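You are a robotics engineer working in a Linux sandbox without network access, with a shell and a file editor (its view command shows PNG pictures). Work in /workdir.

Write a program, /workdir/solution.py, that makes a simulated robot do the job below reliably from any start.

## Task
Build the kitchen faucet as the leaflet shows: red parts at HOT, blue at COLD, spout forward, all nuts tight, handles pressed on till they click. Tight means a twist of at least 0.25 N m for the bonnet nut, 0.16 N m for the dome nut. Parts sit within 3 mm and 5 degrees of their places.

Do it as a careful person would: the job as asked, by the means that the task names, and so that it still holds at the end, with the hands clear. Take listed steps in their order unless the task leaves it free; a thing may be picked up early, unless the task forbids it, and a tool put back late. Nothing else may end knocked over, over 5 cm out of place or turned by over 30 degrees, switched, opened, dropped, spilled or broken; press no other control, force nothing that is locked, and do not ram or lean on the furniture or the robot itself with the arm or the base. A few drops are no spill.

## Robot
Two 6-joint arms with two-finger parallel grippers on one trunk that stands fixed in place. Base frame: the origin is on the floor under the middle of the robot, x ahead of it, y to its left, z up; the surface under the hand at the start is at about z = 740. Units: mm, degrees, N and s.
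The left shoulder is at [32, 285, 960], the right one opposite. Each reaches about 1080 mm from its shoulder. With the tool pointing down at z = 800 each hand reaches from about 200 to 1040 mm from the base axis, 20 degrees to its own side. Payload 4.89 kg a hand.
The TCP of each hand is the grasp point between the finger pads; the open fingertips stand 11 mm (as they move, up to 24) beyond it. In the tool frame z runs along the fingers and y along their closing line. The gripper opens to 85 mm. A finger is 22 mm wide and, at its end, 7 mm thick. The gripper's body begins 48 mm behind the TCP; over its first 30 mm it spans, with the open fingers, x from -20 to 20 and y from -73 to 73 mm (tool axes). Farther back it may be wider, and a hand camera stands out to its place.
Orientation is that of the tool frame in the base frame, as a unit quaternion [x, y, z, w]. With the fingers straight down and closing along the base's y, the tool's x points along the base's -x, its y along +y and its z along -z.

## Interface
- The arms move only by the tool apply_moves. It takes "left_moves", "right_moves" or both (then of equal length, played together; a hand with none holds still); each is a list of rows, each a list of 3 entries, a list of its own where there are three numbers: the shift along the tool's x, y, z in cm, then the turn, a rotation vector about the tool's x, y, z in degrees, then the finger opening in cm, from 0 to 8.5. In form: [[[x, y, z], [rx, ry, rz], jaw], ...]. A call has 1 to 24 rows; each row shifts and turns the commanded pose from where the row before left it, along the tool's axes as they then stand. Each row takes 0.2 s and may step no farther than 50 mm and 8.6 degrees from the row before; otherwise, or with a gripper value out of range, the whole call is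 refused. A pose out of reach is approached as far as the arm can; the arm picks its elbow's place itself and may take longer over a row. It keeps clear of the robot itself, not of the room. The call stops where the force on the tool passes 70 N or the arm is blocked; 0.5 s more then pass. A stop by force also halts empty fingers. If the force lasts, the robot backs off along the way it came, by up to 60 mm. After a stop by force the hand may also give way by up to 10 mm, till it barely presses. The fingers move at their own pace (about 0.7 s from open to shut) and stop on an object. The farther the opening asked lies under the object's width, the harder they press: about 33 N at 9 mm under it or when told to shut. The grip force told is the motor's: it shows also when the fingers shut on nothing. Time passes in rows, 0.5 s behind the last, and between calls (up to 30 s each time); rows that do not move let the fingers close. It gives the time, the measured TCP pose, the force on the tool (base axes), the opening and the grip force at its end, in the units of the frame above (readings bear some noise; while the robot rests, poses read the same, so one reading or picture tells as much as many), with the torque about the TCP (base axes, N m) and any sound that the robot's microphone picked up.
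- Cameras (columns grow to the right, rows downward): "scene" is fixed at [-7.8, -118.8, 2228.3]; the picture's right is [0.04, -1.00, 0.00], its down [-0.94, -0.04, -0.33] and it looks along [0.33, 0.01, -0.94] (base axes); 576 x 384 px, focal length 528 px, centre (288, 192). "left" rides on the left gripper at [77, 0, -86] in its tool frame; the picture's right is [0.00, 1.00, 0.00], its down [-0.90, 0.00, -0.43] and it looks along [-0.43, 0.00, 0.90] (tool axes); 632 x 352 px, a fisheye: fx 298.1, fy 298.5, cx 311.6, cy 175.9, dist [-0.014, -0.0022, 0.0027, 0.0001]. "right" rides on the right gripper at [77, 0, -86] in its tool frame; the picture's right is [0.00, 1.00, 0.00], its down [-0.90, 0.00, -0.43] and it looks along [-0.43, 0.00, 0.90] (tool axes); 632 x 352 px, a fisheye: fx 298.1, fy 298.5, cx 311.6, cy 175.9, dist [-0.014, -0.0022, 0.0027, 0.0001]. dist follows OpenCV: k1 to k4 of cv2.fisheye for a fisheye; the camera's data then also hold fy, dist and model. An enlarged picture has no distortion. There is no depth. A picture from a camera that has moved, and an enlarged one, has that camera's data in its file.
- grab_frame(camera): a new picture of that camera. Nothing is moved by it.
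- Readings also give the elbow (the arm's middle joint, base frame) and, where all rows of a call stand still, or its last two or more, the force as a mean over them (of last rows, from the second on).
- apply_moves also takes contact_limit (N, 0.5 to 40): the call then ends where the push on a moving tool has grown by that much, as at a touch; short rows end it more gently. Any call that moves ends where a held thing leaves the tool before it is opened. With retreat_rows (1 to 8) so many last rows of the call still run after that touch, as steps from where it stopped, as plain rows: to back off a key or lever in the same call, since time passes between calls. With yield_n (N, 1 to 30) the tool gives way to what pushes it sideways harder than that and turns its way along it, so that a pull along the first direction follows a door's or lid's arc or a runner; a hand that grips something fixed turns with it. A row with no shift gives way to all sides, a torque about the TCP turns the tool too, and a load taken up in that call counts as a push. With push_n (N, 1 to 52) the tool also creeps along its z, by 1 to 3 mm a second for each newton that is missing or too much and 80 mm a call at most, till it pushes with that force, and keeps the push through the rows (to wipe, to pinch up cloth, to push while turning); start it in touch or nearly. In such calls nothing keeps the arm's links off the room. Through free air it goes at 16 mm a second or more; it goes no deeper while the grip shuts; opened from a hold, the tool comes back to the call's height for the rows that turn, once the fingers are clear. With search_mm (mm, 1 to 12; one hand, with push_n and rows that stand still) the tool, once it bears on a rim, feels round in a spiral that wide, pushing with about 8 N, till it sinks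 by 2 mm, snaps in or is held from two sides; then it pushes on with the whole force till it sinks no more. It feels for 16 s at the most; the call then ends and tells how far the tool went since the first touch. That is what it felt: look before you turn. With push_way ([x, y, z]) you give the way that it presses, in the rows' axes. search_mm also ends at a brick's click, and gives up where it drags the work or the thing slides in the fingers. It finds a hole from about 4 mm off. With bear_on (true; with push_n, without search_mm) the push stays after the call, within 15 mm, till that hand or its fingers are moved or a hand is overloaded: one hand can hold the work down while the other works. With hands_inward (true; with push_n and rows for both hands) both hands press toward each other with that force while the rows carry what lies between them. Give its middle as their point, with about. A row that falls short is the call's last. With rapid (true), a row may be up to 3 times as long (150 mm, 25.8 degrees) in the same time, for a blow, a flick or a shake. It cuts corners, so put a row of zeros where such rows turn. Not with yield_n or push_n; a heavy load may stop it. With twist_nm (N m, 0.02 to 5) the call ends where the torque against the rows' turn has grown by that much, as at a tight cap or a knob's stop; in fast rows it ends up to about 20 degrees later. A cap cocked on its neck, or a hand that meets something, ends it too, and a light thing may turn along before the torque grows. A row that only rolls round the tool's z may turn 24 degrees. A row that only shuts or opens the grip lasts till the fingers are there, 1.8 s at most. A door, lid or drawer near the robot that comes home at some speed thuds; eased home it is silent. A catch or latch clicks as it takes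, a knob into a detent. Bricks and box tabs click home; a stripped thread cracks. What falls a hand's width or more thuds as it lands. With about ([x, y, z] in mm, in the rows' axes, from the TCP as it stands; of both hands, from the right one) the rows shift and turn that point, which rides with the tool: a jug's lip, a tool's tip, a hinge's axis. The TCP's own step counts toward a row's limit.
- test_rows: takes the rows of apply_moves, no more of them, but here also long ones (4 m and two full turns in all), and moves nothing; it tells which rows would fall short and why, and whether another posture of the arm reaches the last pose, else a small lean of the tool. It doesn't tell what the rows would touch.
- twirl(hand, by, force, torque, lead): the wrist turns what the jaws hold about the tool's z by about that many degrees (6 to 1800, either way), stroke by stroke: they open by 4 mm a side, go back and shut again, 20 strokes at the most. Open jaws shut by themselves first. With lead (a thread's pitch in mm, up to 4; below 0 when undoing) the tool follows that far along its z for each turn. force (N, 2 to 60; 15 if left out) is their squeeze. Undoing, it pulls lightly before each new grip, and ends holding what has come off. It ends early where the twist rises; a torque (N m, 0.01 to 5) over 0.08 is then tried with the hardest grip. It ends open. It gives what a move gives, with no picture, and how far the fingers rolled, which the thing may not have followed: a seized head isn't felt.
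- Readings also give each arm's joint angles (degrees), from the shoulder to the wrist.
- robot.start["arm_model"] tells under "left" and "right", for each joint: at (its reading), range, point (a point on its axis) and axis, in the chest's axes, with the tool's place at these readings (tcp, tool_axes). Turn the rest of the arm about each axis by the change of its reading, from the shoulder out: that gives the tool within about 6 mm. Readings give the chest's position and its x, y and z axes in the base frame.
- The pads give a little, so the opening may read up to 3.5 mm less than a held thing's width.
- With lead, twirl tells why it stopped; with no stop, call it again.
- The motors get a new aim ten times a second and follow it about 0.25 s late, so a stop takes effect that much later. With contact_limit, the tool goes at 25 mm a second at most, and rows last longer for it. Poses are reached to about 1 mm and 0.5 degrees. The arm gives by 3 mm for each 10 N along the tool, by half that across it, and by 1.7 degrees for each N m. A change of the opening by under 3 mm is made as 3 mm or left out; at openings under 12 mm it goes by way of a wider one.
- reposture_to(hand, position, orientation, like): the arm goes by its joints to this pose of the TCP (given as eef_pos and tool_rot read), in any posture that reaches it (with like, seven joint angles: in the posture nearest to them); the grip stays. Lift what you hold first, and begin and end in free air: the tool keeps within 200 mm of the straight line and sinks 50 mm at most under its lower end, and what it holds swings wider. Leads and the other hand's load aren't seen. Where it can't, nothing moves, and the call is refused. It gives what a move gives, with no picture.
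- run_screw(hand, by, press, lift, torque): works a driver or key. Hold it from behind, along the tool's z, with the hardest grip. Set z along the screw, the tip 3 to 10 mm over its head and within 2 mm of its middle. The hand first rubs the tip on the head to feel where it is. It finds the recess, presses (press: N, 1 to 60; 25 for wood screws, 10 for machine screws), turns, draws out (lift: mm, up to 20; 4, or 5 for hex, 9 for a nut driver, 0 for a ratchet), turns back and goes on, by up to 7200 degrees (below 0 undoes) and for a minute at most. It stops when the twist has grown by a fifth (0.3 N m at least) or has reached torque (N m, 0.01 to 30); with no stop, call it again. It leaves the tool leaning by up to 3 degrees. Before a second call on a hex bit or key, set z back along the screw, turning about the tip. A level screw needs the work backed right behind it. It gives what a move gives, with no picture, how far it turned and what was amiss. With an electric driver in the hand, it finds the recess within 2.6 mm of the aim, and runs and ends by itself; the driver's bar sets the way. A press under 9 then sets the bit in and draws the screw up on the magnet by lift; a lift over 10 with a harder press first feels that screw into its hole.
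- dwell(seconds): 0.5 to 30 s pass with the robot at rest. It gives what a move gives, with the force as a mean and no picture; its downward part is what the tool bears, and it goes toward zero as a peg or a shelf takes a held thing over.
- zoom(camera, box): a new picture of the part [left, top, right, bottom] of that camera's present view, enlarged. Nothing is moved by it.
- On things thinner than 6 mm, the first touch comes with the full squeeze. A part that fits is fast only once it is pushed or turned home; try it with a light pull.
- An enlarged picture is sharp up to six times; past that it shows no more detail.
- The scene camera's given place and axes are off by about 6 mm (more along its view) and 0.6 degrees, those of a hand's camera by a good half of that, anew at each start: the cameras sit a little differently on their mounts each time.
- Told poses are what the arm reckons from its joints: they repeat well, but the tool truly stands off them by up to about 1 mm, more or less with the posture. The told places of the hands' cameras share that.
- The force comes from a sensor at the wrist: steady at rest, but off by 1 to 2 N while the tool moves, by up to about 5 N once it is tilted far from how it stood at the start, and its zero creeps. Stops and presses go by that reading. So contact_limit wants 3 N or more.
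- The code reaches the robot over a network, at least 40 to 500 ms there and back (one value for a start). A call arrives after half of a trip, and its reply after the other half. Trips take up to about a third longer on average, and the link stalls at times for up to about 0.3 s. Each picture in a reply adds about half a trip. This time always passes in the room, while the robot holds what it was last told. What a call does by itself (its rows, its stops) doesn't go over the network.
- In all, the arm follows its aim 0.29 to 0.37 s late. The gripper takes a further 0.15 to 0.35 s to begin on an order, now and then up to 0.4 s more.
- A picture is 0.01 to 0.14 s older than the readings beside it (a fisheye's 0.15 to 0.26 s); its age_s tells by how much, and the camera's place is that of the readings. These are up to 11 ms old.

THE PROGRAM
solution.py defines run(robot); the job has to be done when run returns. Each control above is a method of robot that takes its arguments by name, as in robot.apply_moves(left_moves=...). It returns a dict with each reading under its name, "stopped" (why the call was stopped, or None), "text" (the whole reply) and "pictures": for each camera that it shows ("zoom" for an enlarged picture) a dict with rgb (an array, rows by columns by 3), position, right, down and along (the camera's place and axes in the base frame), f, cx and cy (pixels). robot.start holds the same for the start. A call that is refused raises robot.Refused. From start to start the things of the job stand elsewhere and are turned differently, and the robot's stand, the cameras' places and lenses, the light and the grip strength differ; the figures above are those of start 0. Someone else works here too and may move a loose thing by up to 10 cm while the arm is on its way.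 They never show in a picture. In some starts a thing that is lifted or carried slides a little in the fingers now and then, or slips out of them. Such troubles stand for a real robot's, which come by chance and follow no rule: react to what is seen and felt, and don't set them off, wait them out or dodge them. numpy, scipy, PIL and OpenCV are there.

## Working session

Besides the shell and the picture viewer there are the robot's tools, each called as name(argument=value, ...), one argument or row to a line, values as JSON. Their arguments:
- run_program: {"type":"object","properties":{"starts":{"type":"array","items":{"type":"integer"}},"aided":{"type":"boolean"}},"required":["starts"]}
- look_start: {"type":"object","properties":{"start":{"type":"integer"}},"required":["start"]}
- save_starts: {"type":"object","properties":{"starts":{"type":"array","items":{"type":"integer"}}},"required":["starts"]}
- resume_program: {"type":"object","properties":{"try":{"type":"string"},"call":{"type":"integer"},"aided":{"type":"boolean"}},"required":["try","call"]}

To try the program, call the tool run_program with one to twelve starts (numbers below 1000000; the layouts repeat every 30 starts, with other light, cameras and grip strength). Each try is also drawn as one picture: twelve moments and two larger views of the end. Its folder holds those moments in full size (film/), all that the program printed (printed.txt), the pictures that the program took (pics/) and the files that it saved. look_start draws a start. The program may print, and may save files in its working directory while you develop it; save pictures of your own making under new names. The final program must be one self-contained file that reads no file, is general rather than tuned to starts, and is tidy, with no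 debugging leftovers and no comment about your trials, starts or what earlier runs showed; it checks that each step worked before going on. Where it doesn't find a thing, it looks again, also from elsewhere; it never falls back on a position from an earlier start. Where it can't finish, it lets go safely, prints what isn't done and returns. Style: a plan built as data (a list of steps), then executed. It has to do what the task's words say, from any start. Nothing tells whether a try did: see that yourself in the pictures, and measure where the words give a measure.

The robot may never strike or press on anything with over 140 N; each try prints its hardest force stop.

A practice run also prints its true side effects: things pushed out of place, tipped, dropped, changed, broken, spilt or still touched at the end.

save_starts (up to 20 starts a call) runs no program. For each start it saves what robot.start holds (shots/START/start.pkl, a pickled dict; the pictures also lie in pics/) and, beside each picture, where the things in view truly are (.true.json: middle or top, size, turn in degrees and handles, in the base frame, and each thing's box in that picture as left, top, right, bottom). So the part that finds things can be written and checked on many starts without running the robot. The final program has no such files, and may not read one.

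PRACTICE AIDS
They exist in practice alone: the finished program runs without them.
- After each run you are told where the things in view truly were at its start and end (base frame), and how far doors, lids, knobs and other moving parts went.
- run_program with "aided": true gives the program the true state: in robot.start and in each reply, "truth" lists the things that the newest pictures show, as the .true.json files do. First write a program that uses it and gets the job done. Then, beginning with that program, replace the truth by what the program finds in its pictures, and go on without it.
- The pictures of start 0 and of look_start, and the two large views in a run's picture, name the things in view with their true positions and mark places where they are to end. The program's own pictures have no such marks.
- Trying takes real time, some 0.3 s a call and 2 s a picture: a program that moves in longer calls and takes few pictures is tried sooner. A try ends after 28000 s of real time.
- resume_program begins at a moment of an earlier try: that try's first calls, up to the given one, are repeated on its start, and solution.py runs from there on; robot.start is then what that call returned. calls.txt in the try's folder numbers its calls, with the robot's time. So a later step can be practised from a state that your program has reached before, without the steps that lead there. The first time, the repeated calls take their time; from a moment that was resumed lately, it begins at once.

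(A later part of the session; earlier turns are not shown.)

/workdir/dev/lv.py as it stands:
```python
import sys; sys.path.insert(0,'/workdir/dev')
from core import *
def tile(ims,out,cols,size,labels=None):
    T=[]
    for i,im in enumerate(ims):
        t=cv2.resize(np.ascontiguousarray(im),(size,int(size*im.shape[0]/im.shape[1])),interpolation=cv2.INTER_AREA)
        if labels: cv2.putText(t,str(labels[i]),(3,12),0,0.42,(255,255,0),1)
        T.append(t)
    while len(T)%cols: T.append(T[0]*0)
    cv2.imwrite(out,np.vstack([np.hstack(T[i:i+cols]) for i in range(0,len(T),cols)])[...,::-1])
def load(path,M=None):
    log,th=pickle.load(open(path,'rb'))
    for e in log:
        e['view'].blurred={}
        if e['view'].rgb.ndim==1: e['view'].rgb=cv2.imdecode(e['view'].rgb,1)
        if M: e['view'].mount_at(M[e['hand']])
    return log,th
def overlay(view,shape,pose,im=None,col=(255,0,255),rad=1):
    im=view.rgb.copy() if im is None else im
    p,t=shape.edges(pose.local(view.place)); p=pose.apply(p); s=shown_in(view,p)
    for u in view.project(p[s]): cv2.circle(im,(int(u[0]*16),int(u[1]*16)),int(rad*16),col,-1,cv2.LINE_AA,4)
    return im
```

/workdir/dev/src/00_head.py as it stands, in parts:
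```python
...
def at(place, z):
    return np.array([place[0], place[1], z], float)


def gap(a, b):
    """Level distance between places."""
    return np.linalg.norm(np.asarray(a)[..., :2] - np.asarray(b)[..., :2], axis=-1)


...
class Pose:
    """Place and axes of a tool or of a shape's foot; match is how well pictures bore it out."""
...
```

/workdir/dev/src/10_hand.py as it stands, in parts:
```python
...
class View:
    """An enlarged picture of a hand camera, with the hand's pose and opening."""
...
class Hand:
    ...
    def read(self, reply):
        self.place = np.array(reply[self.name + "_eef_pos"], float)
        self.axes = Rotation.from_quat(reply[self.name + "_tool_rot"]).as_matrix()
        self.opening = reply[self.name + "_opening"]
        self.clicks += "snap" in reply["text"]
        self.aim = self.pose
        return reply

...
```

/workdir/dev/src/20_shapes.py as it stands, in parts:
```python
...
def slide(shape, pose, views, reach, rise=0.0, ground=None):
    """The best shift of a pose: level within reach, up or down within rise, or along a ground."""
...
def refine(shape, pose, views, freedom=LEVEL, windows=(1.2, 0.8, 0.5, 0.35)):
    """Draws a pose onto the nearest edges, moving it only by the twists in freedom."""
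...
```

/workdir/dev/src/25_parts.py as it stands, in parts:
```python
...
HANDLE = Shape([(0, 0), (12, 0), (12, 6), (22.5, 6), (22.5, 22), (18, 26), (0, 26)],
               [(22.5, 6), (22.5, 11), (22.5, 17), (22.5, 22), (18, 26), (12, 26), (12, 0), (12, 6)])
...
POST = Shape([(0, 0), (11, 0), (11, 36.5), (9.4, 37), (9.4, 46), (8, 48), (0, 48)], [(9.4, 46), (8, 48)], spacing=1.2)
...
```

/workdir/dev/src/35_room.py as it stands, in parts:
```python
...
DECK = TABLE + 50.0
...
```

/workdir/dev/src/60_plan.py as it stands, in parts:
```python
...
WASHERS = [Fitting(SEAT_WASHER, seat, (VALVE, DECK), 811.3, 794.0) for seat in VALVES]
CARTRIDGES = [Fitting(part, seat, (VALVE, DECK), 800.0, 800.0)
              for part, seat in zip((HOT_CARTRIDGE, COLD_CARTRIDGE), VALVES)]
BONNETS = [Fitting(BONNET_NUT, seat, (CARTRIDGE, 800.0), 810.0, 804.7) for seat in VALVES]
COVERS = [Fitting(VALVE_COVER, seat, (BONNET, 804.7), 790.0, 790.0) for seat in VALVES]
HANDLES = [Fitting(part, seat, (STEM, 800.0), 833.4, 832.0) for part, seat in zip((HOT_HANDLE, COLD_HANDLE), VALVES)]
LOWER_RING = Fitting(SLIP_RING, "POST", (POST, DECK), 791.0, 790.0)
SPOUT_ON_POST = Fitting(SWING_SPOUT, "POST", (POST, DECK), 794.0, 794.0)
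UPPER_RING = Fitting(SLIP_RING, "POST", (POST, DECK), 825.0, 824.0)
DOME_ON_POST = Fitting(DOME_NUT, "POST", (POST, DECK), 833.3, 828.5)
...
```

```bash
cd /workdir && for s in 36 39; do grep -v ' chart body' runs/018_start$s/printed.txt | cut -c1-200 | sed -n 8,24p; done; grep -v ' chart body' runs/018_start38/printed.txt | cut -c1-200 | sed -n 8,56p | grep -v -E 'search|sits False|inspect'; sed -n 98,103p runs/018_start32/calls.txt; ls runs/018_start32/pics | sed -n 60,70p
```

```text
[138s c94]    fit [ 528.8 -227.6  739.3] tilt 0.0 m 0.96 v30,31 
[138s c94]   inspect true [529.0, -228.0, 743.0] tilt 0 
[144s c98]   straddle right [ 528.9 -227.6  739.6] tilt 0.0 m 0.96 tool [ 528.8 -227.5  767.2] yaw -90 tilt 0 jaw 33 v32 
[146s c100]   grasp open 18.5 held [-0.7  0.2 27.8] m 0.96 slant 0 able ['left', 'right'] 
[153s c105]   seat [757.7 106.3 790. ] yaw -73 v34 
[155s c107]    watch [757.4 107.  817.3] tilt 0.2 m 0.97 held [-0.6  0.1 27.8] v35 
[158s c109]   lower ok [757.4 106.7 811.3] 
[165s c117]   sits True true [758.0, 106.0, 797.0] tilt 0 
[165s c117] == mount the seat washer at COLD
[172s c123]    fit [ 752.  -246.3  740.1] tilt 0.0 m 0.96 v38,39 
[172s c123]   inspect true [752.0, -247.0, 743.0] tilt 0 
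[178s c127]   straddle right [ 752.2 -246.3  740.5] tilt 0.0 m 0.90 tool [ 752.1 -246.4  768.1] yaw -120 tilt 0 jaw 33 v40 
mount the seat washer at COLD: the fingers do not hold the seat washer
[247s c179]    fit [715.8 -93.7 794.4] tilt 13.2 m 0.49 v53,54 
[247s c179]    search [697.4 -91.8 805.2] tilt 75.7 m 0.76 
[247s c179]   sits False true [752.0, -247.0, 743.0] tilt 0 
[255s c185]    fit [695.  -92.1 801.1] tilt 73.6 m 0.71 v55,56 
[148s c97]    fit [490.5 332.9 740.2] tilt 0.0 m 0.96 v30,31 
[148s c97]   inspect true [490.0, 333.0, 743.0] tilt 0 
[154s c101]   straddle left [490.5 333.  740.4] tilt 0.0 m 0.98 tool [489.1 332.7 767.5] yaw -15 tilt 0 jaw 33 v32 
[156s c103]   grasp open 18.1 held [-0.5  0.1 26.7] m 0.96 slant 0 able ['left', 'right'] 
[162s c108]   seat [478.5 115.3 790. ] yaw -47 v34 
[164s c110]    watch [478.6 115.7 817.1] tilt 0.3 m 0.96 held [-0.4  0.1 26.7] v35 
[167s c112]   lower ok [478.1 115.5 811.5] 
[174s c120]   sits True true [479.0, 116.0, 797.0] tilt 0 
[174s c120] == mount the seat washer at COLD
[185s c127]    fit [ 481.4 -186.6  739.4] tilt 0.0 m 0.99 v38,39 
[185s c127]   inspect true [481.0, -187.0, 743.0] tilt 0 
[192s c131]   straddle right [ 481.4 -186.7  739.5] tilt 0.0 m 0.97 tool [ 481.2 -186.5  767.9] yaw 60 tilt 0 jaw 33 v40 
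mount the seat washer at COLD: the fingers do not hold the seat washer
[284s c182]    fit [475.8 -81.6 794.2] tilt 5.5 m 0.64 v53,54 
[284s c182]    search [477.6 -77.6 802.8] tilt 60.8 m 0.71 
[284s c182]   sits False true [484.0, -188.0, 743.0] tilt 0 
[334s c188]    fit [478.2 -77.  802.4] tilt 62.0 m 0.67 v55,56 
[136s c94]    fit [542.9  41.1 740.1] tilt 0.0 m 0.92 v30,31 
[142s c98]   straddle right [542.9  41.1 740.3] tilt 0.0 m 0.93 tool [543.8  40.8 768.9] yaw -60 tilt 0 jaw 33 v32 
[144s c99]    stop: apply_moves stopped in row 1 (right hand): the held thing left the tool; the commanded pose is now the measured one
mount the seat washer at HOT: the fingers do not hold the seat washer
[211s c150]    fit [697.9 120.5 799. ] tilt 3.9 m 0.50 v45,46 
[218s c156]    fit [542.5  40.7 740.2] tilt 0.0 m 0.92 v47,48 
[224s c160]   straddle right [542.6  40.7 740.2] tilt 0.0 m 0.94 tool [542.9  41.  768.3] yaw -90 tilt 0 jaw 33 v49 
[225s c161]    stop: apply_moves stopped in row 1 (right hand): the force on the tool passed its limit at 70 N (the readings are from after the stop); the commanded pose is now the measured one
mount the seat washer at HOT: the fingers do not hold the seat washer
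[344s c213]    fit [704.7 108.3 793.8] tilt 5.6 m 0.39 v62,63 
[355s c219]    fit [543.4  41.6 740.9] tilt 0.0 m 0.94 v64,65 
[369s c223]   straddle left [543.5  41.6 740.7] tilt 0.0 m 0.95 tool [543.   40.8 769.2] yaw -60 tilt 0 jaw 33 v66 
mount the seat washer at HOT: the fingers do not hold the seat washer
[488s c274]    fit [697.8 120.6 798.7] tilt 0.0 m 0.52 v79,80 
[496s c280]    fit [543.2  41.1 740.4] tilt 0.0 m 0.95 v81,82 
[503s c284]   straddle right [543.3  41.1 740.7] tilt 0.0 m 0.95 tool [543.7  40.5 768.7] yaw -90 tilt 0 jaw 33 v83 
mount the seat washer at HOT: the fingers do not hold the seat washer
[584s c336]    fit [701.9 111.5 791.1] tilt 6.4 m 0.47 v96,97 
[592s c342]    fit [543.3  40.9 739.8] tilt 0.0 m 0.94 v98,99 
[600s c346]   straddle right [543.3  41.  739.8] tilt 0.0 m 0.94 tool [543.4  40.2 767.3] yaw -90 tilt 0 jaw 33 v100 
[602s c348]   grasp open 18.0 held [ 0.2  0.  27.1] m 0.88 slant 0 able ['left', 'right'] 
[609s c353]   seat [698.7 115.1 790. ] yaw -85 v102 
[611s c355]    watch [699.5 115.  817.3] tilt 0.2 m 0.89 held [ 0.2  0.3 27.1] v103 
[615s c357]   lower ok [699.5 114.1 811.5] 
[623s c365]   sits True true [699.0, 114.0, 797.0] tilt 0 
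[623s c365] == mount the seat washer at COLD
[631s c371]    fit [ 512.6 -151.4  746.6] tilt 0.0 m 0.95 v106,107 
[641s c375]   straddle right [ 512.5 -151.7  745.8] tilt 0.0 m 0.94 tool [ 512.8 -151.8  773.4] yaw -0 tilt 0 jaw 33 v108 
[642s c377]   grasp open 17.7 held [ 0.2  0.2 27.8] m 0.96 slant 0 able ['left', 'right'] 
[649s c382]   seat [711.8 -84.5 790. ] yaw 5 v110 
[652s c384]    watch [711.8 -83.6 817.5] tilt 0.2 m 0.96 held [ 0.3  0.2 27.8] v111 
[656s c386]   lower ok [713.1 -84.9 812. ] 
[664s c394]   sits True true [713.0, -85.0, 797.0] tilt 0 
[664s c394] == mount the hot cartridge at HOT
[672s c400]    fit [ 532.3 -412.4  739.3] tilt 0.0 m 0.70 v114,115 
98 154.5 s apply_moves
99 154.6 s zoom
100 158.3 s apply_moves
101 159.6 s apply_moves
102 160.7 s apply_moves
103 161.7 s apply_moves
096_zoom.png
099_zoom.json
099_zoom.png
103_zoom.json
103_zoom.png
106_zoom.json
106_zoom.png
112_zoom.json
112_zoom.png
116_zoom.json
116_zoom.png
```

```bash
cd /workdir && cat dev/core.py; cat runs/018_start32/pics/099_zoom.json | head -c 600; echo; cat > dev/rv.py <<'EOF'
"""views of a traced run"""
import sys, json; sys.path.insert(0,'/workdir/dev')
from lv import *
from PIL import Image
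import functools, glob
@functools.cache
def shots(run): return pickle.load(open(f'/workdir/runs/{run}/shots.pkl','rb'))
def states(run):
    out=[]
    with open(f'/workdir/runs/{run}/states.pkl','rb') as f:
        while True:
            try: out.append(pickle.load(f))
            except EOFError: return out
def view(run,k):
    s=shots(run)[k]; p=f"/workdir/runs/{run}/pics/{s['call']:03d}_zoom"
    d=json.load(open(p+'.json')); d['rgb']=np.array(Image.open(p+'.png').convert('RGB'))
    v=View(d,s['opening'],s['mount']); v.info=s; v.tag=k
    return v
def sheet(items,out,cols=4,size=380):
    tile([view(r,k).rgb for r,k in items],out,cols,size,[f'{r[-2:]} v{k}' for r,k in items])
EOF
python3 -c "
import sys; sys.path.insert(0,'dev')
from rv import *
print(shots('018_start32')[32])
sheet([('018_start32',k) for k in (30,31,32,45)]+[('018_start38',k) for k in (30,32)]+[('018_start36',k) for k in (53,54)],'/tmp/a.png')
"
```

```text
import glob as _g
for _f in sorted(_g.glob('/workdir/dev/src/*.py')):
    exec(compile(open(_f).read(), _f, 'exec'))
import pickle
np.set_printoptions(precision=2, suppress=True, linewidth=200)
def truth(r,name):
    return [t for t in r['truth'] if t['name']==name]
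def dump(views,name):
    pickle.dump(views,open(name,'wb'))
class Rec:
    """robot wrapper that remembers the truth it is told"""
    def __init__(s,robot):
        s.r=robot; s.start=robot.start; s.Refused=robot.Refused; s.things={}; s.note(robot.start)
    def note(s,r):
        for t in r.get('truth') or []: s.things[(t['name'],tuple(t['centre']))]=t
        s.last=r
        return r
    def __getattr__(s,k):
        f=getattr(s.r,k)
        return lambda **kw: s.note(f(**kw))
def pack(log):
    for e in log:
        v=e['view']
        if isinstance(v.rgb,np.ndarray) and v.rgb.ndim==3: v.rgb=cv2.imencode('.png',v.rgb)[1].ravel()
        v.blurred={}
    return log
{"position": [494.5, -107.0, 965.9], "right": [-1.0, 0.0004, -0.0016], "down": [-0.0003, 0.9017, 0.4325], "along": [0.0016, 0.4325, -0.9017], "f": 1307.4, "cx": 321.1, "cy": 407.5, "age_s": 0.21}
{'call': 99, 'hand': 'left', 'mount': array([ 3.69,  1.41, -9.98,  0.06,  0.25, -0.41]), 'opening': 34.0, 'point': array([337.78, 175.01, 742.78]), 'held': None}Traceback (most recent call last):
  File "<string>", line 5, in <module>
    sheet([('018_start32',k) for k in (30,31,32,45)]+[('018_start38',k) for k in (30,32)]+[('018_start36',k) for k in (53,54)],'/tmp/a.png')
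    ~~~~~^^^^^^^^^^^^^^^^^^^^^^^^^^^^^^^^^^^^^^^^^^^^^^^^^^^^^^^^^^^^^^^^^^^^^^^^^^^^^^^^^^^^^^^^^^^^^^^^^^^^^^^^^^^^^^^^^^^^^^^^^^^^^^^^^^^
  File "/workdir/dev/rv.py", line 20, in sheet
    tile([view(r,k).rgb for r,k in items],out,cols,size,[f'{r[-2:]} v{k}' for r,k in items])
          ~~~~^^^^^
  File "/workdir/dev/rv.py", line 16, in view
    d=json.load(open(p+'.json')); d['rgb']=np.array(Image.open(p+'.png').convert('RGB'))
                ~~~~^^^^^^^^^^^
FileNotFoundError: [Errno 2] No such file or directory: '/workdir/runs/018_start32/pics/093_zoom.json'
```

```bash
cd /workdir && ls runs/018_start32/pics | grep json | tr '\n' ' ' | cut -c1-900; echo; grep -n zoom runs/018_start32/calls.txt | awk '{print $1}' | cut -d: -f2 | tr '\n' ' ' | cut -c1-400; echo; ls runs/018_start40/pics | wc -l;  ls runs/018_start40/pics | sort -n | tail -4; ls runs/018_start32/pics | wc -l; ls runs/017_start0/pics | wc -l; cat runs/018_start32/pics/099_zoom.json | head -c 300
```

```text
000_left.json 000_right.json 000_scene.json 005_zoom.json 008_zoom.json 012_zoom.json 015_zoom.json 019_zoom.json 022_zoom.json 027_zoom.json 031_zoom.json 034_zoom.json 038_zoom.json 041_zoom.json 045_zoom.json 050_zoom.json 051_zoom.json 057_zoom.json 058_zoom.json 061_zoom.json 065_zoom.json 069_zoom.json 072_zoom.json 076_zoom.json 082_zoom.json 083_zoom.json 088_zoom.json 089_zoom.json 092_zoom.json 096_zoom.json 099_zoom.json 103_zoom.json 106_zoom.json 112_zoom.json 116_zoom.json 119_zoom.json 133_zoom.json 136_zoom.json 139_zoom.json 143_zoom.json 146_zoom.json 149_zoom.json 154_zoom.json 157_zoom.json 160_zoom.json 164_zoom.json 167_zoom.json 170_zoom.json 175_zoom.json 178_zoom.json 181_zoom.json 185_zoom.json 188_zoom.json 202_zoom.json 205_zoom.json 209_zoom.json 212_zoom.json 215_zoom.json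 218_zoom.json 223_zoom.json 226_zoom.json 229_zoom.json 232_zoom.json 236_zoom.json 24

4 7 10 13 16 19 23 26 29 32 35 38 42 43 47 48 51 54 57 60 63 67 68 72 73 76 79 82 85 88 93 96 99 111 114 117 120 123 126 130 133 136 139 142 145 149 152 155 158 161 173 176 179 182 185 188 192 195 198 201 204 207 211 214 217 220 223 235 238 241 244 247 250 254 257 260 263 266 269 273 276 279 282 285 288 300 303 306 309 312 315 319 322 325 328 331 334 338 341 344 347 350 362 365 368 371 374 377 381

1090
2249_zoom.json
2249_zoom.png
2255_zoom.json
2255_zoom.png
244
408
{"position": [494.5, -107.0, 965.9], "right": [-1.0, 0.0004, -0.0016], "down": [-0.0003, 0.9017, 0.4325], "along": [0.0016, 0.4325, -0.9017], "f": 1307.4, "cx": 321.1, "cy": 407.5, "age_s": 0.21}
```

```bash
cd /workdir && python3 - <<'EOF'
import re
s=open('dev/rv.py').read()
s=s.replace('''p=f"/workdir/runs/{run}/pics/{s['call']:03d}_zoom"''','''p=files(run)[k]''').replace("def view(run,k):","""@functools.cache
def files(run): return sorted((f[:-5] for f in glob.glob(f'/workdir/runs/{run}/pics/*_zoom.json')),key=lambda f:int(f.split('/')[-1].split('_')[0]))
def view(run,k):""")
open('dev/rv.py','w').write(s)
EOF
python3 -c "
import sys; sys.path.insert(0,'dev')
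from rv import *
print(len(shots('018_start32')),len(files('018_start32')))
sheet([('018_start32',k) for k in (30,31,32,45)]+[('018_start38',k) for k in (30,32)]+[('018_start36',k) for k in (53,54)],'/tmp/a.png')
"
```

```text
119 119
```

View /tmp/a.png

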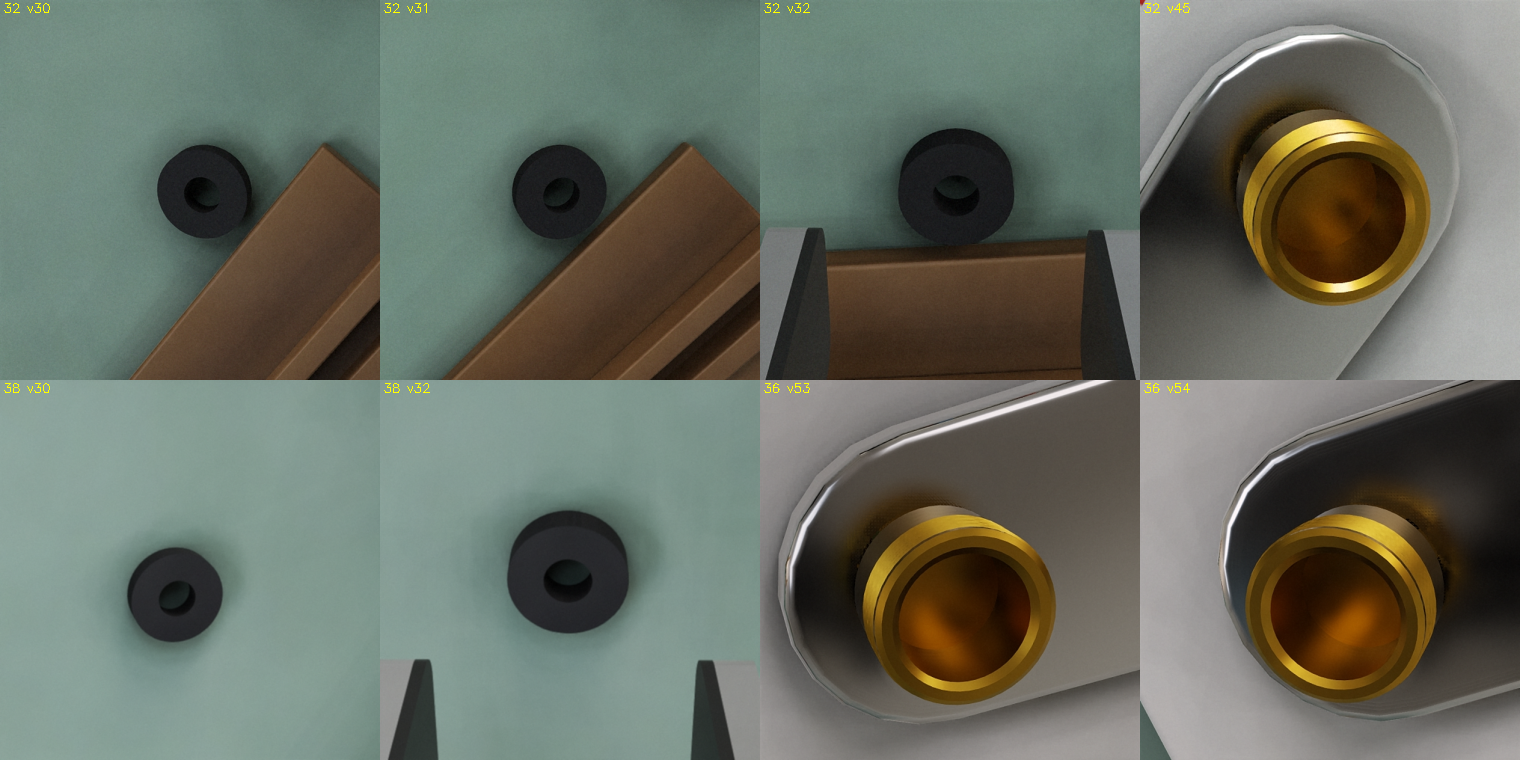

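```bash
cd /workdir && cat > dev/seats.py <<'EOF'
import sys,re; sys.path.insert(0,'/workdir/dev')
from rv import *
# all seat sightings of traced runs: (run, shot, step title, true seat)
def sightings(runs):
    out=[]
    for run in runs:
        st=states(run); sh=shots(run)
        for k,s in enumerate(sh):
            if s['held'] is None: continue
            step=[x for x in st if x['call']<s['call']][-1]
            m=re.match(r'mount the (.*) at (\w+)',step['title'])
            if not m: continue
            fit=[f for f in WASHERS+CARTRIDGES+BONNETS+COVERS+HANDLES+[LOWER_RING,SPOUT_ON_POST,UPPER_RING,DOME_ON_POST] if f.part.name==m[1] and f.seat==m[2]]
            fit=fit[-1] if m[1]=='slip ring' and sum(x['title']==step['title'] and x['call']<s['call'] for x in st)>1 else fit[0]
            if abs(s['point'][2]-(fit.guide[1]+fit.guide[0].height-8))<1e-6: out.append((run,k,fit,s['point']))
    return out
if __name__=='__main__':
    runs=[f'018_start{s}' for s in (31,33,34,35,37,38,40)]
    S=sightings(runs); print(len(S))
    import collections
    print(collections.Counter(f.part.name for _,_,f,_ in S))
    for name,sel in (('h',lambda f:f.part.shape is HANDLE),('p',lambda f:f is SPOUT_ON_POST),('u',lambda f:f in (LOWER_RING,UPPER_RING,DOME_ON_POST)),('c',lambda f:f in COVERS)):
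        I=[(r,k) for r,k,f,_ in S if sel(f)]
        print(name,len(I)); sheet(I[:24],f'/tmp/s_{name}.png',6,260)
EOF
python3 dev/seats.py
```

```text
126
Counter({'swing spout': 20, 'slip ring': 19, 'valve cover': 18, 'seat washer': 14, 'bonnet nut': 14, 'cold handle': 11, 'hot handle': 10, 'hot cartridge': 7, 'cold cartridge': 7, 'dome nut': 6})
h 21
p 20
u 25
c 18
```

View /tmp/s_p.png

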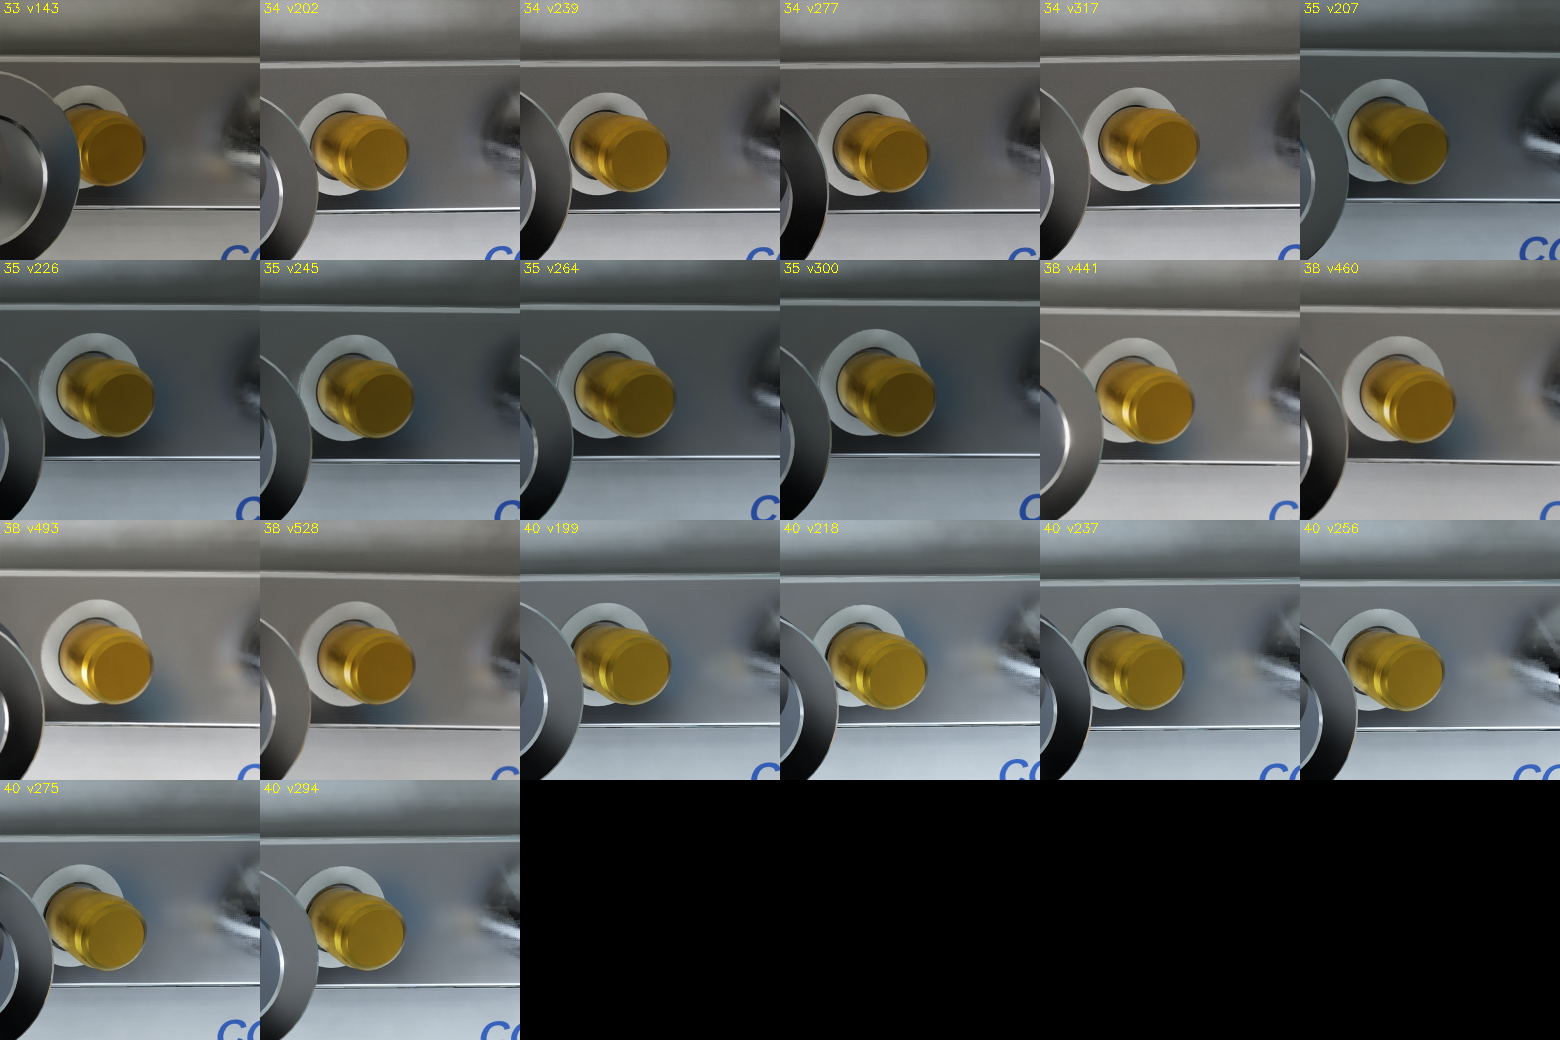

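View /tmp/s_h.png

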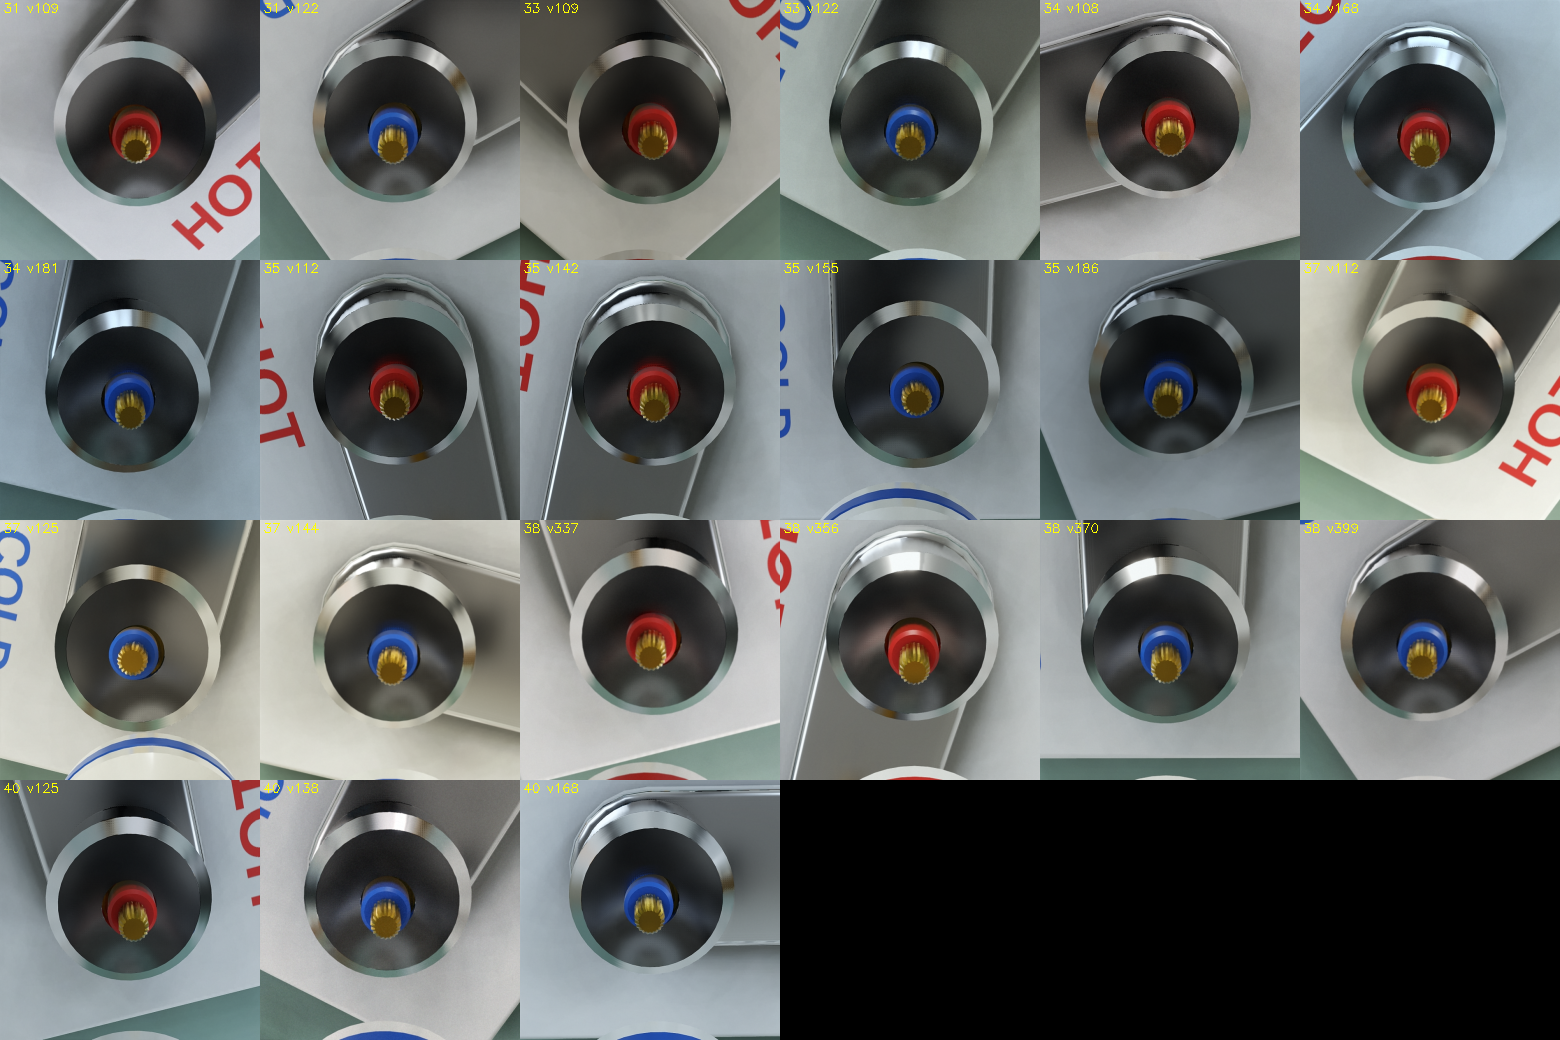

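```bash
cd /workdir && cat > /tmp/t.py <<'EOF'
import sys; sys.path.insert(0,'/workdir/dev')
from seats import *
TRUE={31:(515,100,-90),33:(515,-50,-90),34:(598,-31,-88),35:(460,-13,-88),37:(499,100,-88),38:(706,15,-86),40:(545,16,-92)}
S=sightings([f'018_start{s}' for s in TRUE])
ims=[];labs=[]
for run,k,f,p in S:
    if (run[-2:],k) in (('35',207),('38',460),('34',202),('40',199)) or f in (UPPER_RING,DOME_ON_POST,LOWER_RING):
        t=TRUE[int(run[-2:])]; v=view(run,k); g=Pose(at(p,DECK))
        a=refine(POST,slide(POST,g,[v],7),[v]); b=refine(POST,Pose(at(t,DECK)),[v])
        print(run,k,f.part.name,f.home,'guess',p[:2]-t[:2],'fit',a.place[:2]-t[:2],round(a.match,2),'from true',b.place[:2]-t[:2],round(b.match,2))
        if (run[-2:],k) in (('35',207),('38',460)) or len(ims)<12 and (a.match<0.55 or gap(a.place,b.place)>1) and not any(l.startswith(run[-2:]+f.part.name+str(f.home)) for l in labs):
            ims.append(overlay(v,POST,b,rad=1.3)[120:-120,120:-120]); labs.append(run[-2:]+f.part.name+str(f.home)+f' v{k}')
tile(ims,'/tmp/a.png',4,390,labs)
EOF
python3 /tmp/t.py
```

```text
018_start31 135 slip ring 790.0 guess [-1.  0.] fit [-0.1  0. ] 0.73 from true [-0.1  0. ] 0.73
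018_start33 135 slip ring 790.0 guess [1. 0.] fit [-0.17 -1.12] 0.86 from true [-0.17 -1.12] 0.87
018_start33 152 slip ring 824.0 guess [ 0.57 -0.29] fit [ 7.44 -0.77] 0.73 from true [-0.35 -1.02] 0.75
018_start33 181 slip ring 824.0 guess [-1.  0.] fit [-0.08 -1.03] 0.78 from true [-0.08 -1.03] 0.77
018_start33 218 slip ring 824.0 guess [1. 2.] fit [ 7.61 -0.61] 0.63 from true [-0.06 -1.08] 0.79
018_start33 247 slip ring 824.0 guess [-1.  0.] fit [-0.26 -1.17] 0.79 from true [-0.27 -1.17] 0.79
018_start33 280 slip ring 824.0 guess [1. 0.] fit [ 2.03 -6.4 ] 0.7 from true [-0.13 -0.91] 0.74
018_start34 194 slip ring 790.0 guess [0. 3.] fit [1.38 0.62] 0.9 from true [1.38 0.62] 0.89
018_start34 202 swing spout 794.0 guess [1.38 0.62] fit [6.31 6.11] 0.51 from true [0.38 0.98] 0.76
018_start34 342 slip ring 824.0 guess [2. 1.] fit [ 7.05 -2.73] 0.54 from true [ 0.83 -0.1 ] 0.47
018_start35 199 slip ring 790.0 guess [0. 1.] fit [-0.15 -0.11] 0.85 from true [-0.15 -0.11] 0.85
018_start35 207 swing spout 794.0 guess [-0.15 -0.11] fit [7.04 4.38] 0.37 from true [-0.41 -0.06] 0.73
018_start37 174 slip ring 790.0 guess [ 1. -2.] fit [-0.1   0.59] 0.8 from true [-0.1   0.59] 0.8
018_start37 196 slip ring 790.0 guess [-1.  0.] fit [-7.94 -1.3 ] 0.38 from true [0.01 0.39] 0.81
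018_start37 215 slip ring 790.0 guess [-1. -2.] fit [-7.9   1.39] 0.37 from true [0.22 0.54] 0.71
018_start37 234 slip ring 790.0 guess [ 1. -2.] fit [-1.54 -6.32] 0.42 from true [-0.06  0.41] 0.67
018_start38 412 slip ring 790.0 guess [0. 1.] fit [0.18 0.36] 0.85 from true [0.18 0.36] 0.85
018_start38 460 swing spout 794.0 guess [0. 1.] fit [-3.71  5.25] 0.5 from true [0.34 0.17] 0.62
018_start40 191 slip ring 790.0 guess [1. 0.] fit [0.1  0.49] 0.82 from true [0.1  0.49] 0.82
018_start40 199 swing spout 794.0 guess [0.1 0.5] fit [7.58 4.6 ] 0.4 from true [0.08 0.28] 0.69
018_start40 321 slip ring 824.0 guess [1. 0.] fit [-4.52 -6.5 ] 0.51 from true [0.19 0.39] 0.71
018_start40 340 slip ring 824.0 guess [1. 0.] fit [-5.35 -6.37] 0.53 from true [0.3  0.44] 0.75
018_start40 362 slip ring 824.0 guess [1. 0.] fit [0.58 0.39] 0.71 from true [0.58 0.39] 0.7
018_start40 384 dome nut 828.5 guess [1. 0.] fit [ 8.79 -2.23] 0.68 from true [ 0.47 -0.22] 0.71
018_start40 414 dome nut 828.5 guess [1. 0.] fit [8.54 2.37] 0.71 from true [ 0.19 -0.25] 0.7
018_start40 443 dome nut 828.5 guess [1. 0.] fit [5.99 5.68] 0.65 from true [ 0.2 -0.5] 0.73
018_start40 472 dome nut 828.5 guess [1. 0.] fit [4.87 6.86] 0.64 from true [ 0.41 -0.54] 0.73
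018_start40 501 dome nut 828.5 guess [1. 0.] fit [6.95 5.31] 0.7 from true [ 0.44 -0.27] 0.75
018_start40 530 dome nut 828.5 guess [1. 0.] fit [6.36 5.06] 0.71 from true [ 0.48 -0.49] 0.71
```

View /tmp/a.png

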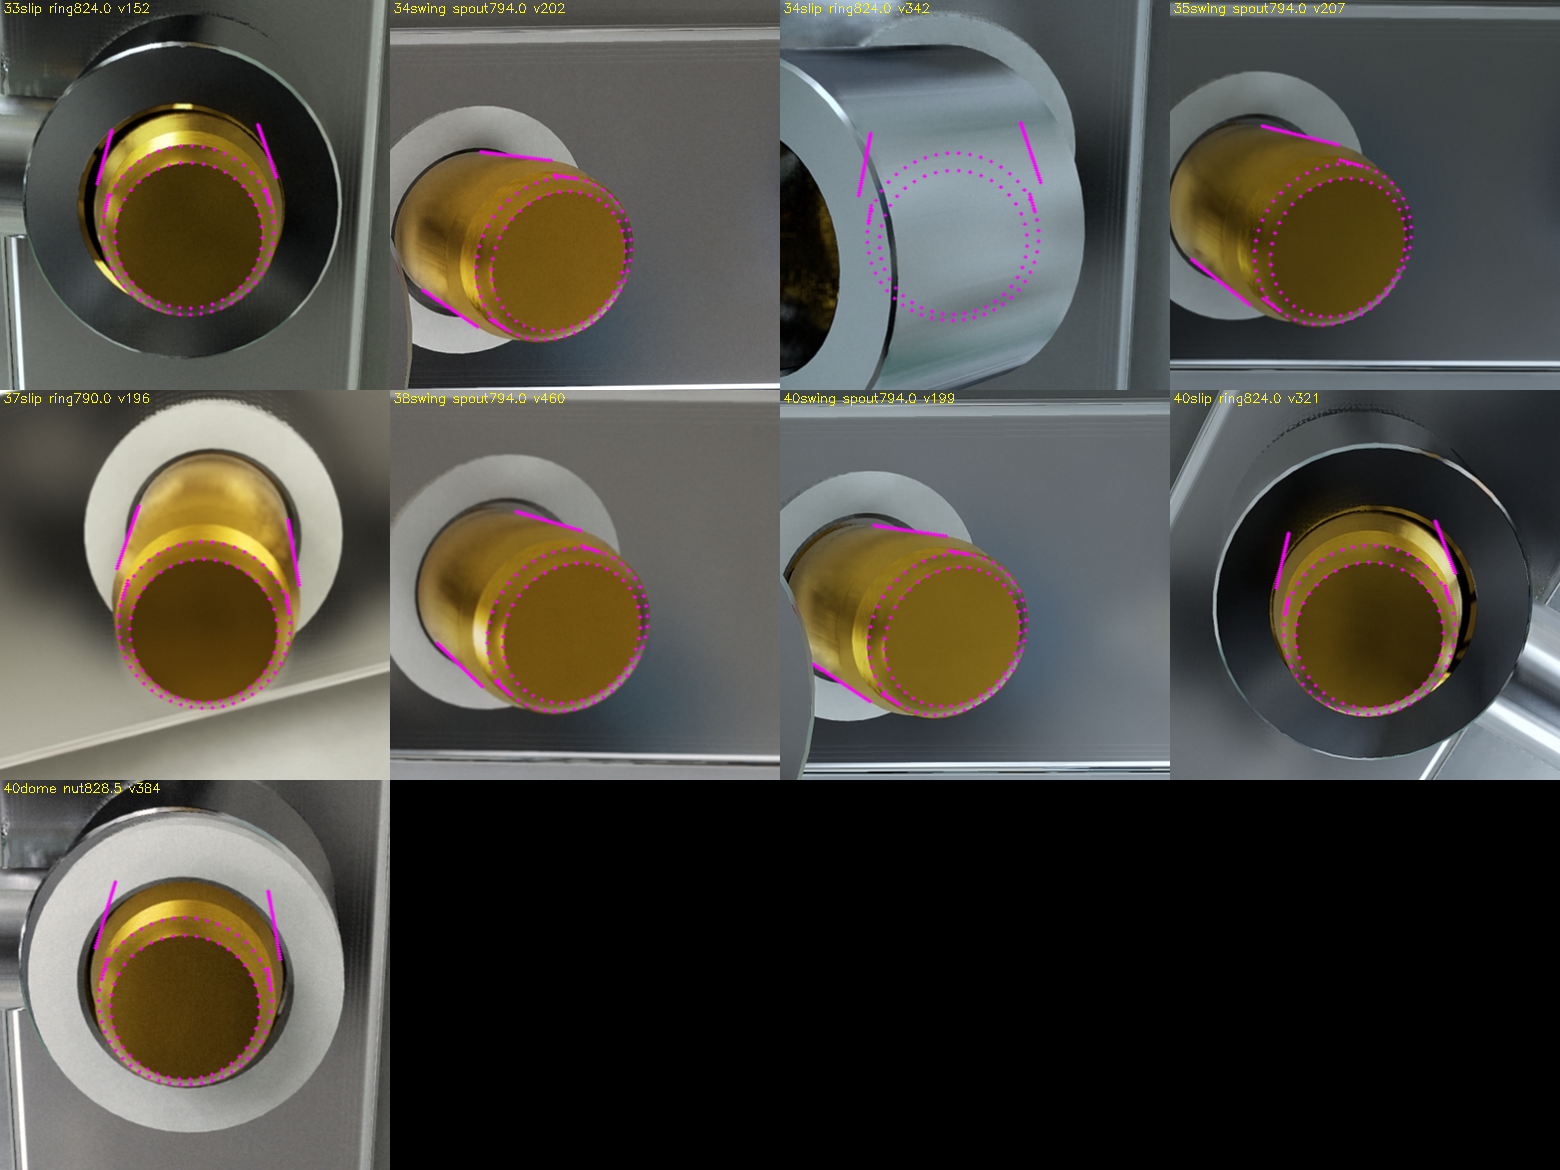

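```bash
cd /workdir && f(){ grep -v ' chart body' runs/018_start$1/printed.txt | cut -c1-170 | grep -B$3 -A$4 -m${5:-1} "$2"; echo ======; }; f 38 'bonnet nut slipped' 7 12; f 34 'ring slipped' 6 1; f 40 'ring slipped' 8 9;  f 37 'do not hold' 3 14
```

```text
[830s c506]   sits True true [714.0, -86.0, 823.0] tilt 0 
[830s c506] == mount the bonnet nut at HOT
[838s c512]    fit [573.1 126.1 739.9] tilt 0.0 m 0.80 v139,140 
[838s c512]   inspect true [572.0, 125.0, 747.0] tilt 0 
[846s c516]   straddle left [573.1 126.1 739.9] tilt 0.0 m 0.84 tool [573.7 125.3 767.8] yaw -150 tilt 0 jaw 53 v141 
[848s c518]   grasp open 38.9 held [-0.4  0.2 26.2] m 0.87 slant 0 able ['left', 'right'] 
[850s c520]    stop: apply_moves stopped in row 6 (left hand): the held thing left the tool; the commanded pose is now the measured one
mount the bonnet nut at HOT: the bonnet nut slipped out of the left hand
[932s c572]    fit [692.  121.1 806.7] tilt 6.1 m 0.35 v155,156 
[932s c572]    search [686.1 118.2 821.5] tilt 27.4 m 0.45 
[932s c572]   sits False true [567.0, 131.0, 747.0] tilt 0 
[941s c578]    fit [567.5 132.8 740.2] tilt 0.0 m 0.77 v157,158 
[941s c578]   inspect true [567.0, 131.0, 747.0] tilt 0 
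[948s c582]   straddle left [567.5 132.8 740.2] tilt 0.0 m 0.83 tool [567.2 131.9 767.8] yaw -45 tilt 0 jaw 53 v159 
[950s c584]   grasp open 38.0 held [ 0.5  0.3 25.9] m 0.87 slant 0 able ['left', 'right'] 
[957s c589]   seat [699.4 115.2 800. ] yaw -70 v161 
[960s c591]    watch [700.4 115.8 847.4] tilt 0.2 m 0.87 held [ 0.5  0.2 25.9] v162 
[962s c593]    watch [699.5 115.3 847.3] tilt 0.3 m 0.86 held [ 0.5  0.2 25.9] v163 
[969s c596]   lower STUCK [699.1 115.1 811.9] 
[972s c599]    watch [699.5 115.9 812.2] tilt 0.3 m 0.75 held [ 1.   0.2 26.7] v164 
======
[2388s c1281]    fit [398.3  75.  755.1] tilt 0.0 m 0.93 v338,339 
[2388s c1281]   inspect true [398.0, 74.0, 757.0] tilt 0 
[2406s c1287]   straddle left [398.3  74.9 755.2] tilt 0.0 m 0.78 tool [398.5  74.8 778.3] yaw -90 tilt 0 jaw 50 v340 
[2409s c1289]   grasp open 35.8 held [-0.1  0.3 22.9] m 0.88 slant 0 able ['left', 'right'] 
[2416s c1294]   seat [605.1 -33.8 790. ] yaw -88 v342 
[2419s c1295]    stop: apply_moves stopped in row 7 (left hand): the held thing left the tool; the commanded pose is now the measured one
mount the slip ring at POST: the slip ring slipped out of the left hand
[2496s c1345]    fit [590.  -30.7 828. ] tilt 4.5 m 0.54 v355,356 
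======
[2094s c1150]   sits True true [465.0, 20.0, 829.0] tilt 3 
[2094s c1150] == mount the slip ring at POST
[2117s c1158]    fit [302.5 150.2 754.8] tilt 0.0 m 0.87 v299,300 
[2117s c1158]   inspect true [302.0, 151.0, 757.0] tilt 0 
[2127s c1162]   straddle left [302.5 150.2 754.9] tilt 0.0 m 0.88 tool [302.1 149.6 778.9] yaw -75 tilt 0 jaw 50 v301 
[2129s c1164]   grasp open 34.9 held [ 1.1 -0.1 24. ] m 0.78 slant 0 able ['left', 'right'] 
[2134s c1166]    stop: apply_moves stopped in row 11 (left hand): the held thing left the tool; the commanded pose is now the measured one
[2134s c1166]     heard: thud
mount the slip ring at POST: the slip ring slipped out of the left hand
[2217s c1216]    fit [544.5  16.4 822. ] tilt 8.6 m 0.65 v315,316 
[2217s c1216]    search [544.5  16.4 822. ] tilt 8.1 m 0.64 
[2217s c1216]   sits False true [546.0, 17.0, 792.0] tilt 1 
[2227s c1222]    fit [443.7  91.8 739.8] tilt 0.0 m 0.94 v317,318 
[2227s c1222]   inspect true [546.0, 17.0, 792.0] tilt 1 
[2248s c1227]   straddle right [443.6  91.8 739.9] tilt 0.0 m 0.95 tool [437.5  98.  762.9] yaw 135 tilt 0 jaw 43 v319 
[2250s c1229]   grasp open 35.7 held [ 8.4  0.2 23.3] m 0.87 slant 0 able ['left', 'right'] 
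mount the slip ring at POST: the POST seat is not seen where it was
[2273s c1242]   set down [ 362.6 -103.7  740. ] tilt 0.0 m 0.00 tool tilt 0 yaw 120 
======
[1086s c556]    fit [326.3 123.1 754.6] tilt 0.0 m 0.79 v153,154 
[1086s c556]   inspect true [326.0, 123.0, 757.0] tilt 0 
[1104s c562]   straddle left [326.2 122.9 755.4] tilt 0.0 m 0.76 tool [327.9 123.4 780.2] yaw -90 tilt 0 jaw 50 v155 
mount the slip ring at POST: the fingers do not hold the slip ring
[1185s c613]    fit [499.5 100.6 786.6] tilt 0.0 m 0.25 v168,169 
[1185s c613]    search [495.6 104.8 805. ] tilt 68.2 m 0.41 
[1185s c613]   sits False true [328.0, 53.0, 757.0] tilt 0 
[1196s c619]    fit [327.7  53.4 754.7] tilt 0.0 m 0.80 v170,171 
[1196s c619]   inspect true [328.0, 53.0, 757.0] tilt 0 
[1207s c623]   straddle right [327.7  53.4 754.4] tilt 0.0 m 0.82 tool [327.6  53.6 778. ] yaw -90 tilt 0 jaw 50 v172 
[1209s c625]   grasp open 36.0 held [-0.3  0.1 23.8] m 0.81 slant 0 able ['left', 'right'] 
[1216s c630]   seat [498.9 100.6 790. ] yaw -102 v174 
[1219s c632]    watch [498.6 100.8 840.6] tilt 0.2 m 0.78 held [-0.2  0.1 23.8] v175 
[1226s c634]   lower ok [498.8 100.5 791.3] 
[1235s c642]    fit [498.9 100.4 789.3] tilt 0.0 m 0.53 v176,177 
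[1235s c642]    search [498.9 100.4 789.3] tilt 0.0 m 0.53 
[1235s c642]   sits False true [499.0, 101.0, 792.0] tilt 0 
mount the slip ring at POST: the slip ring does not sit right
======
```

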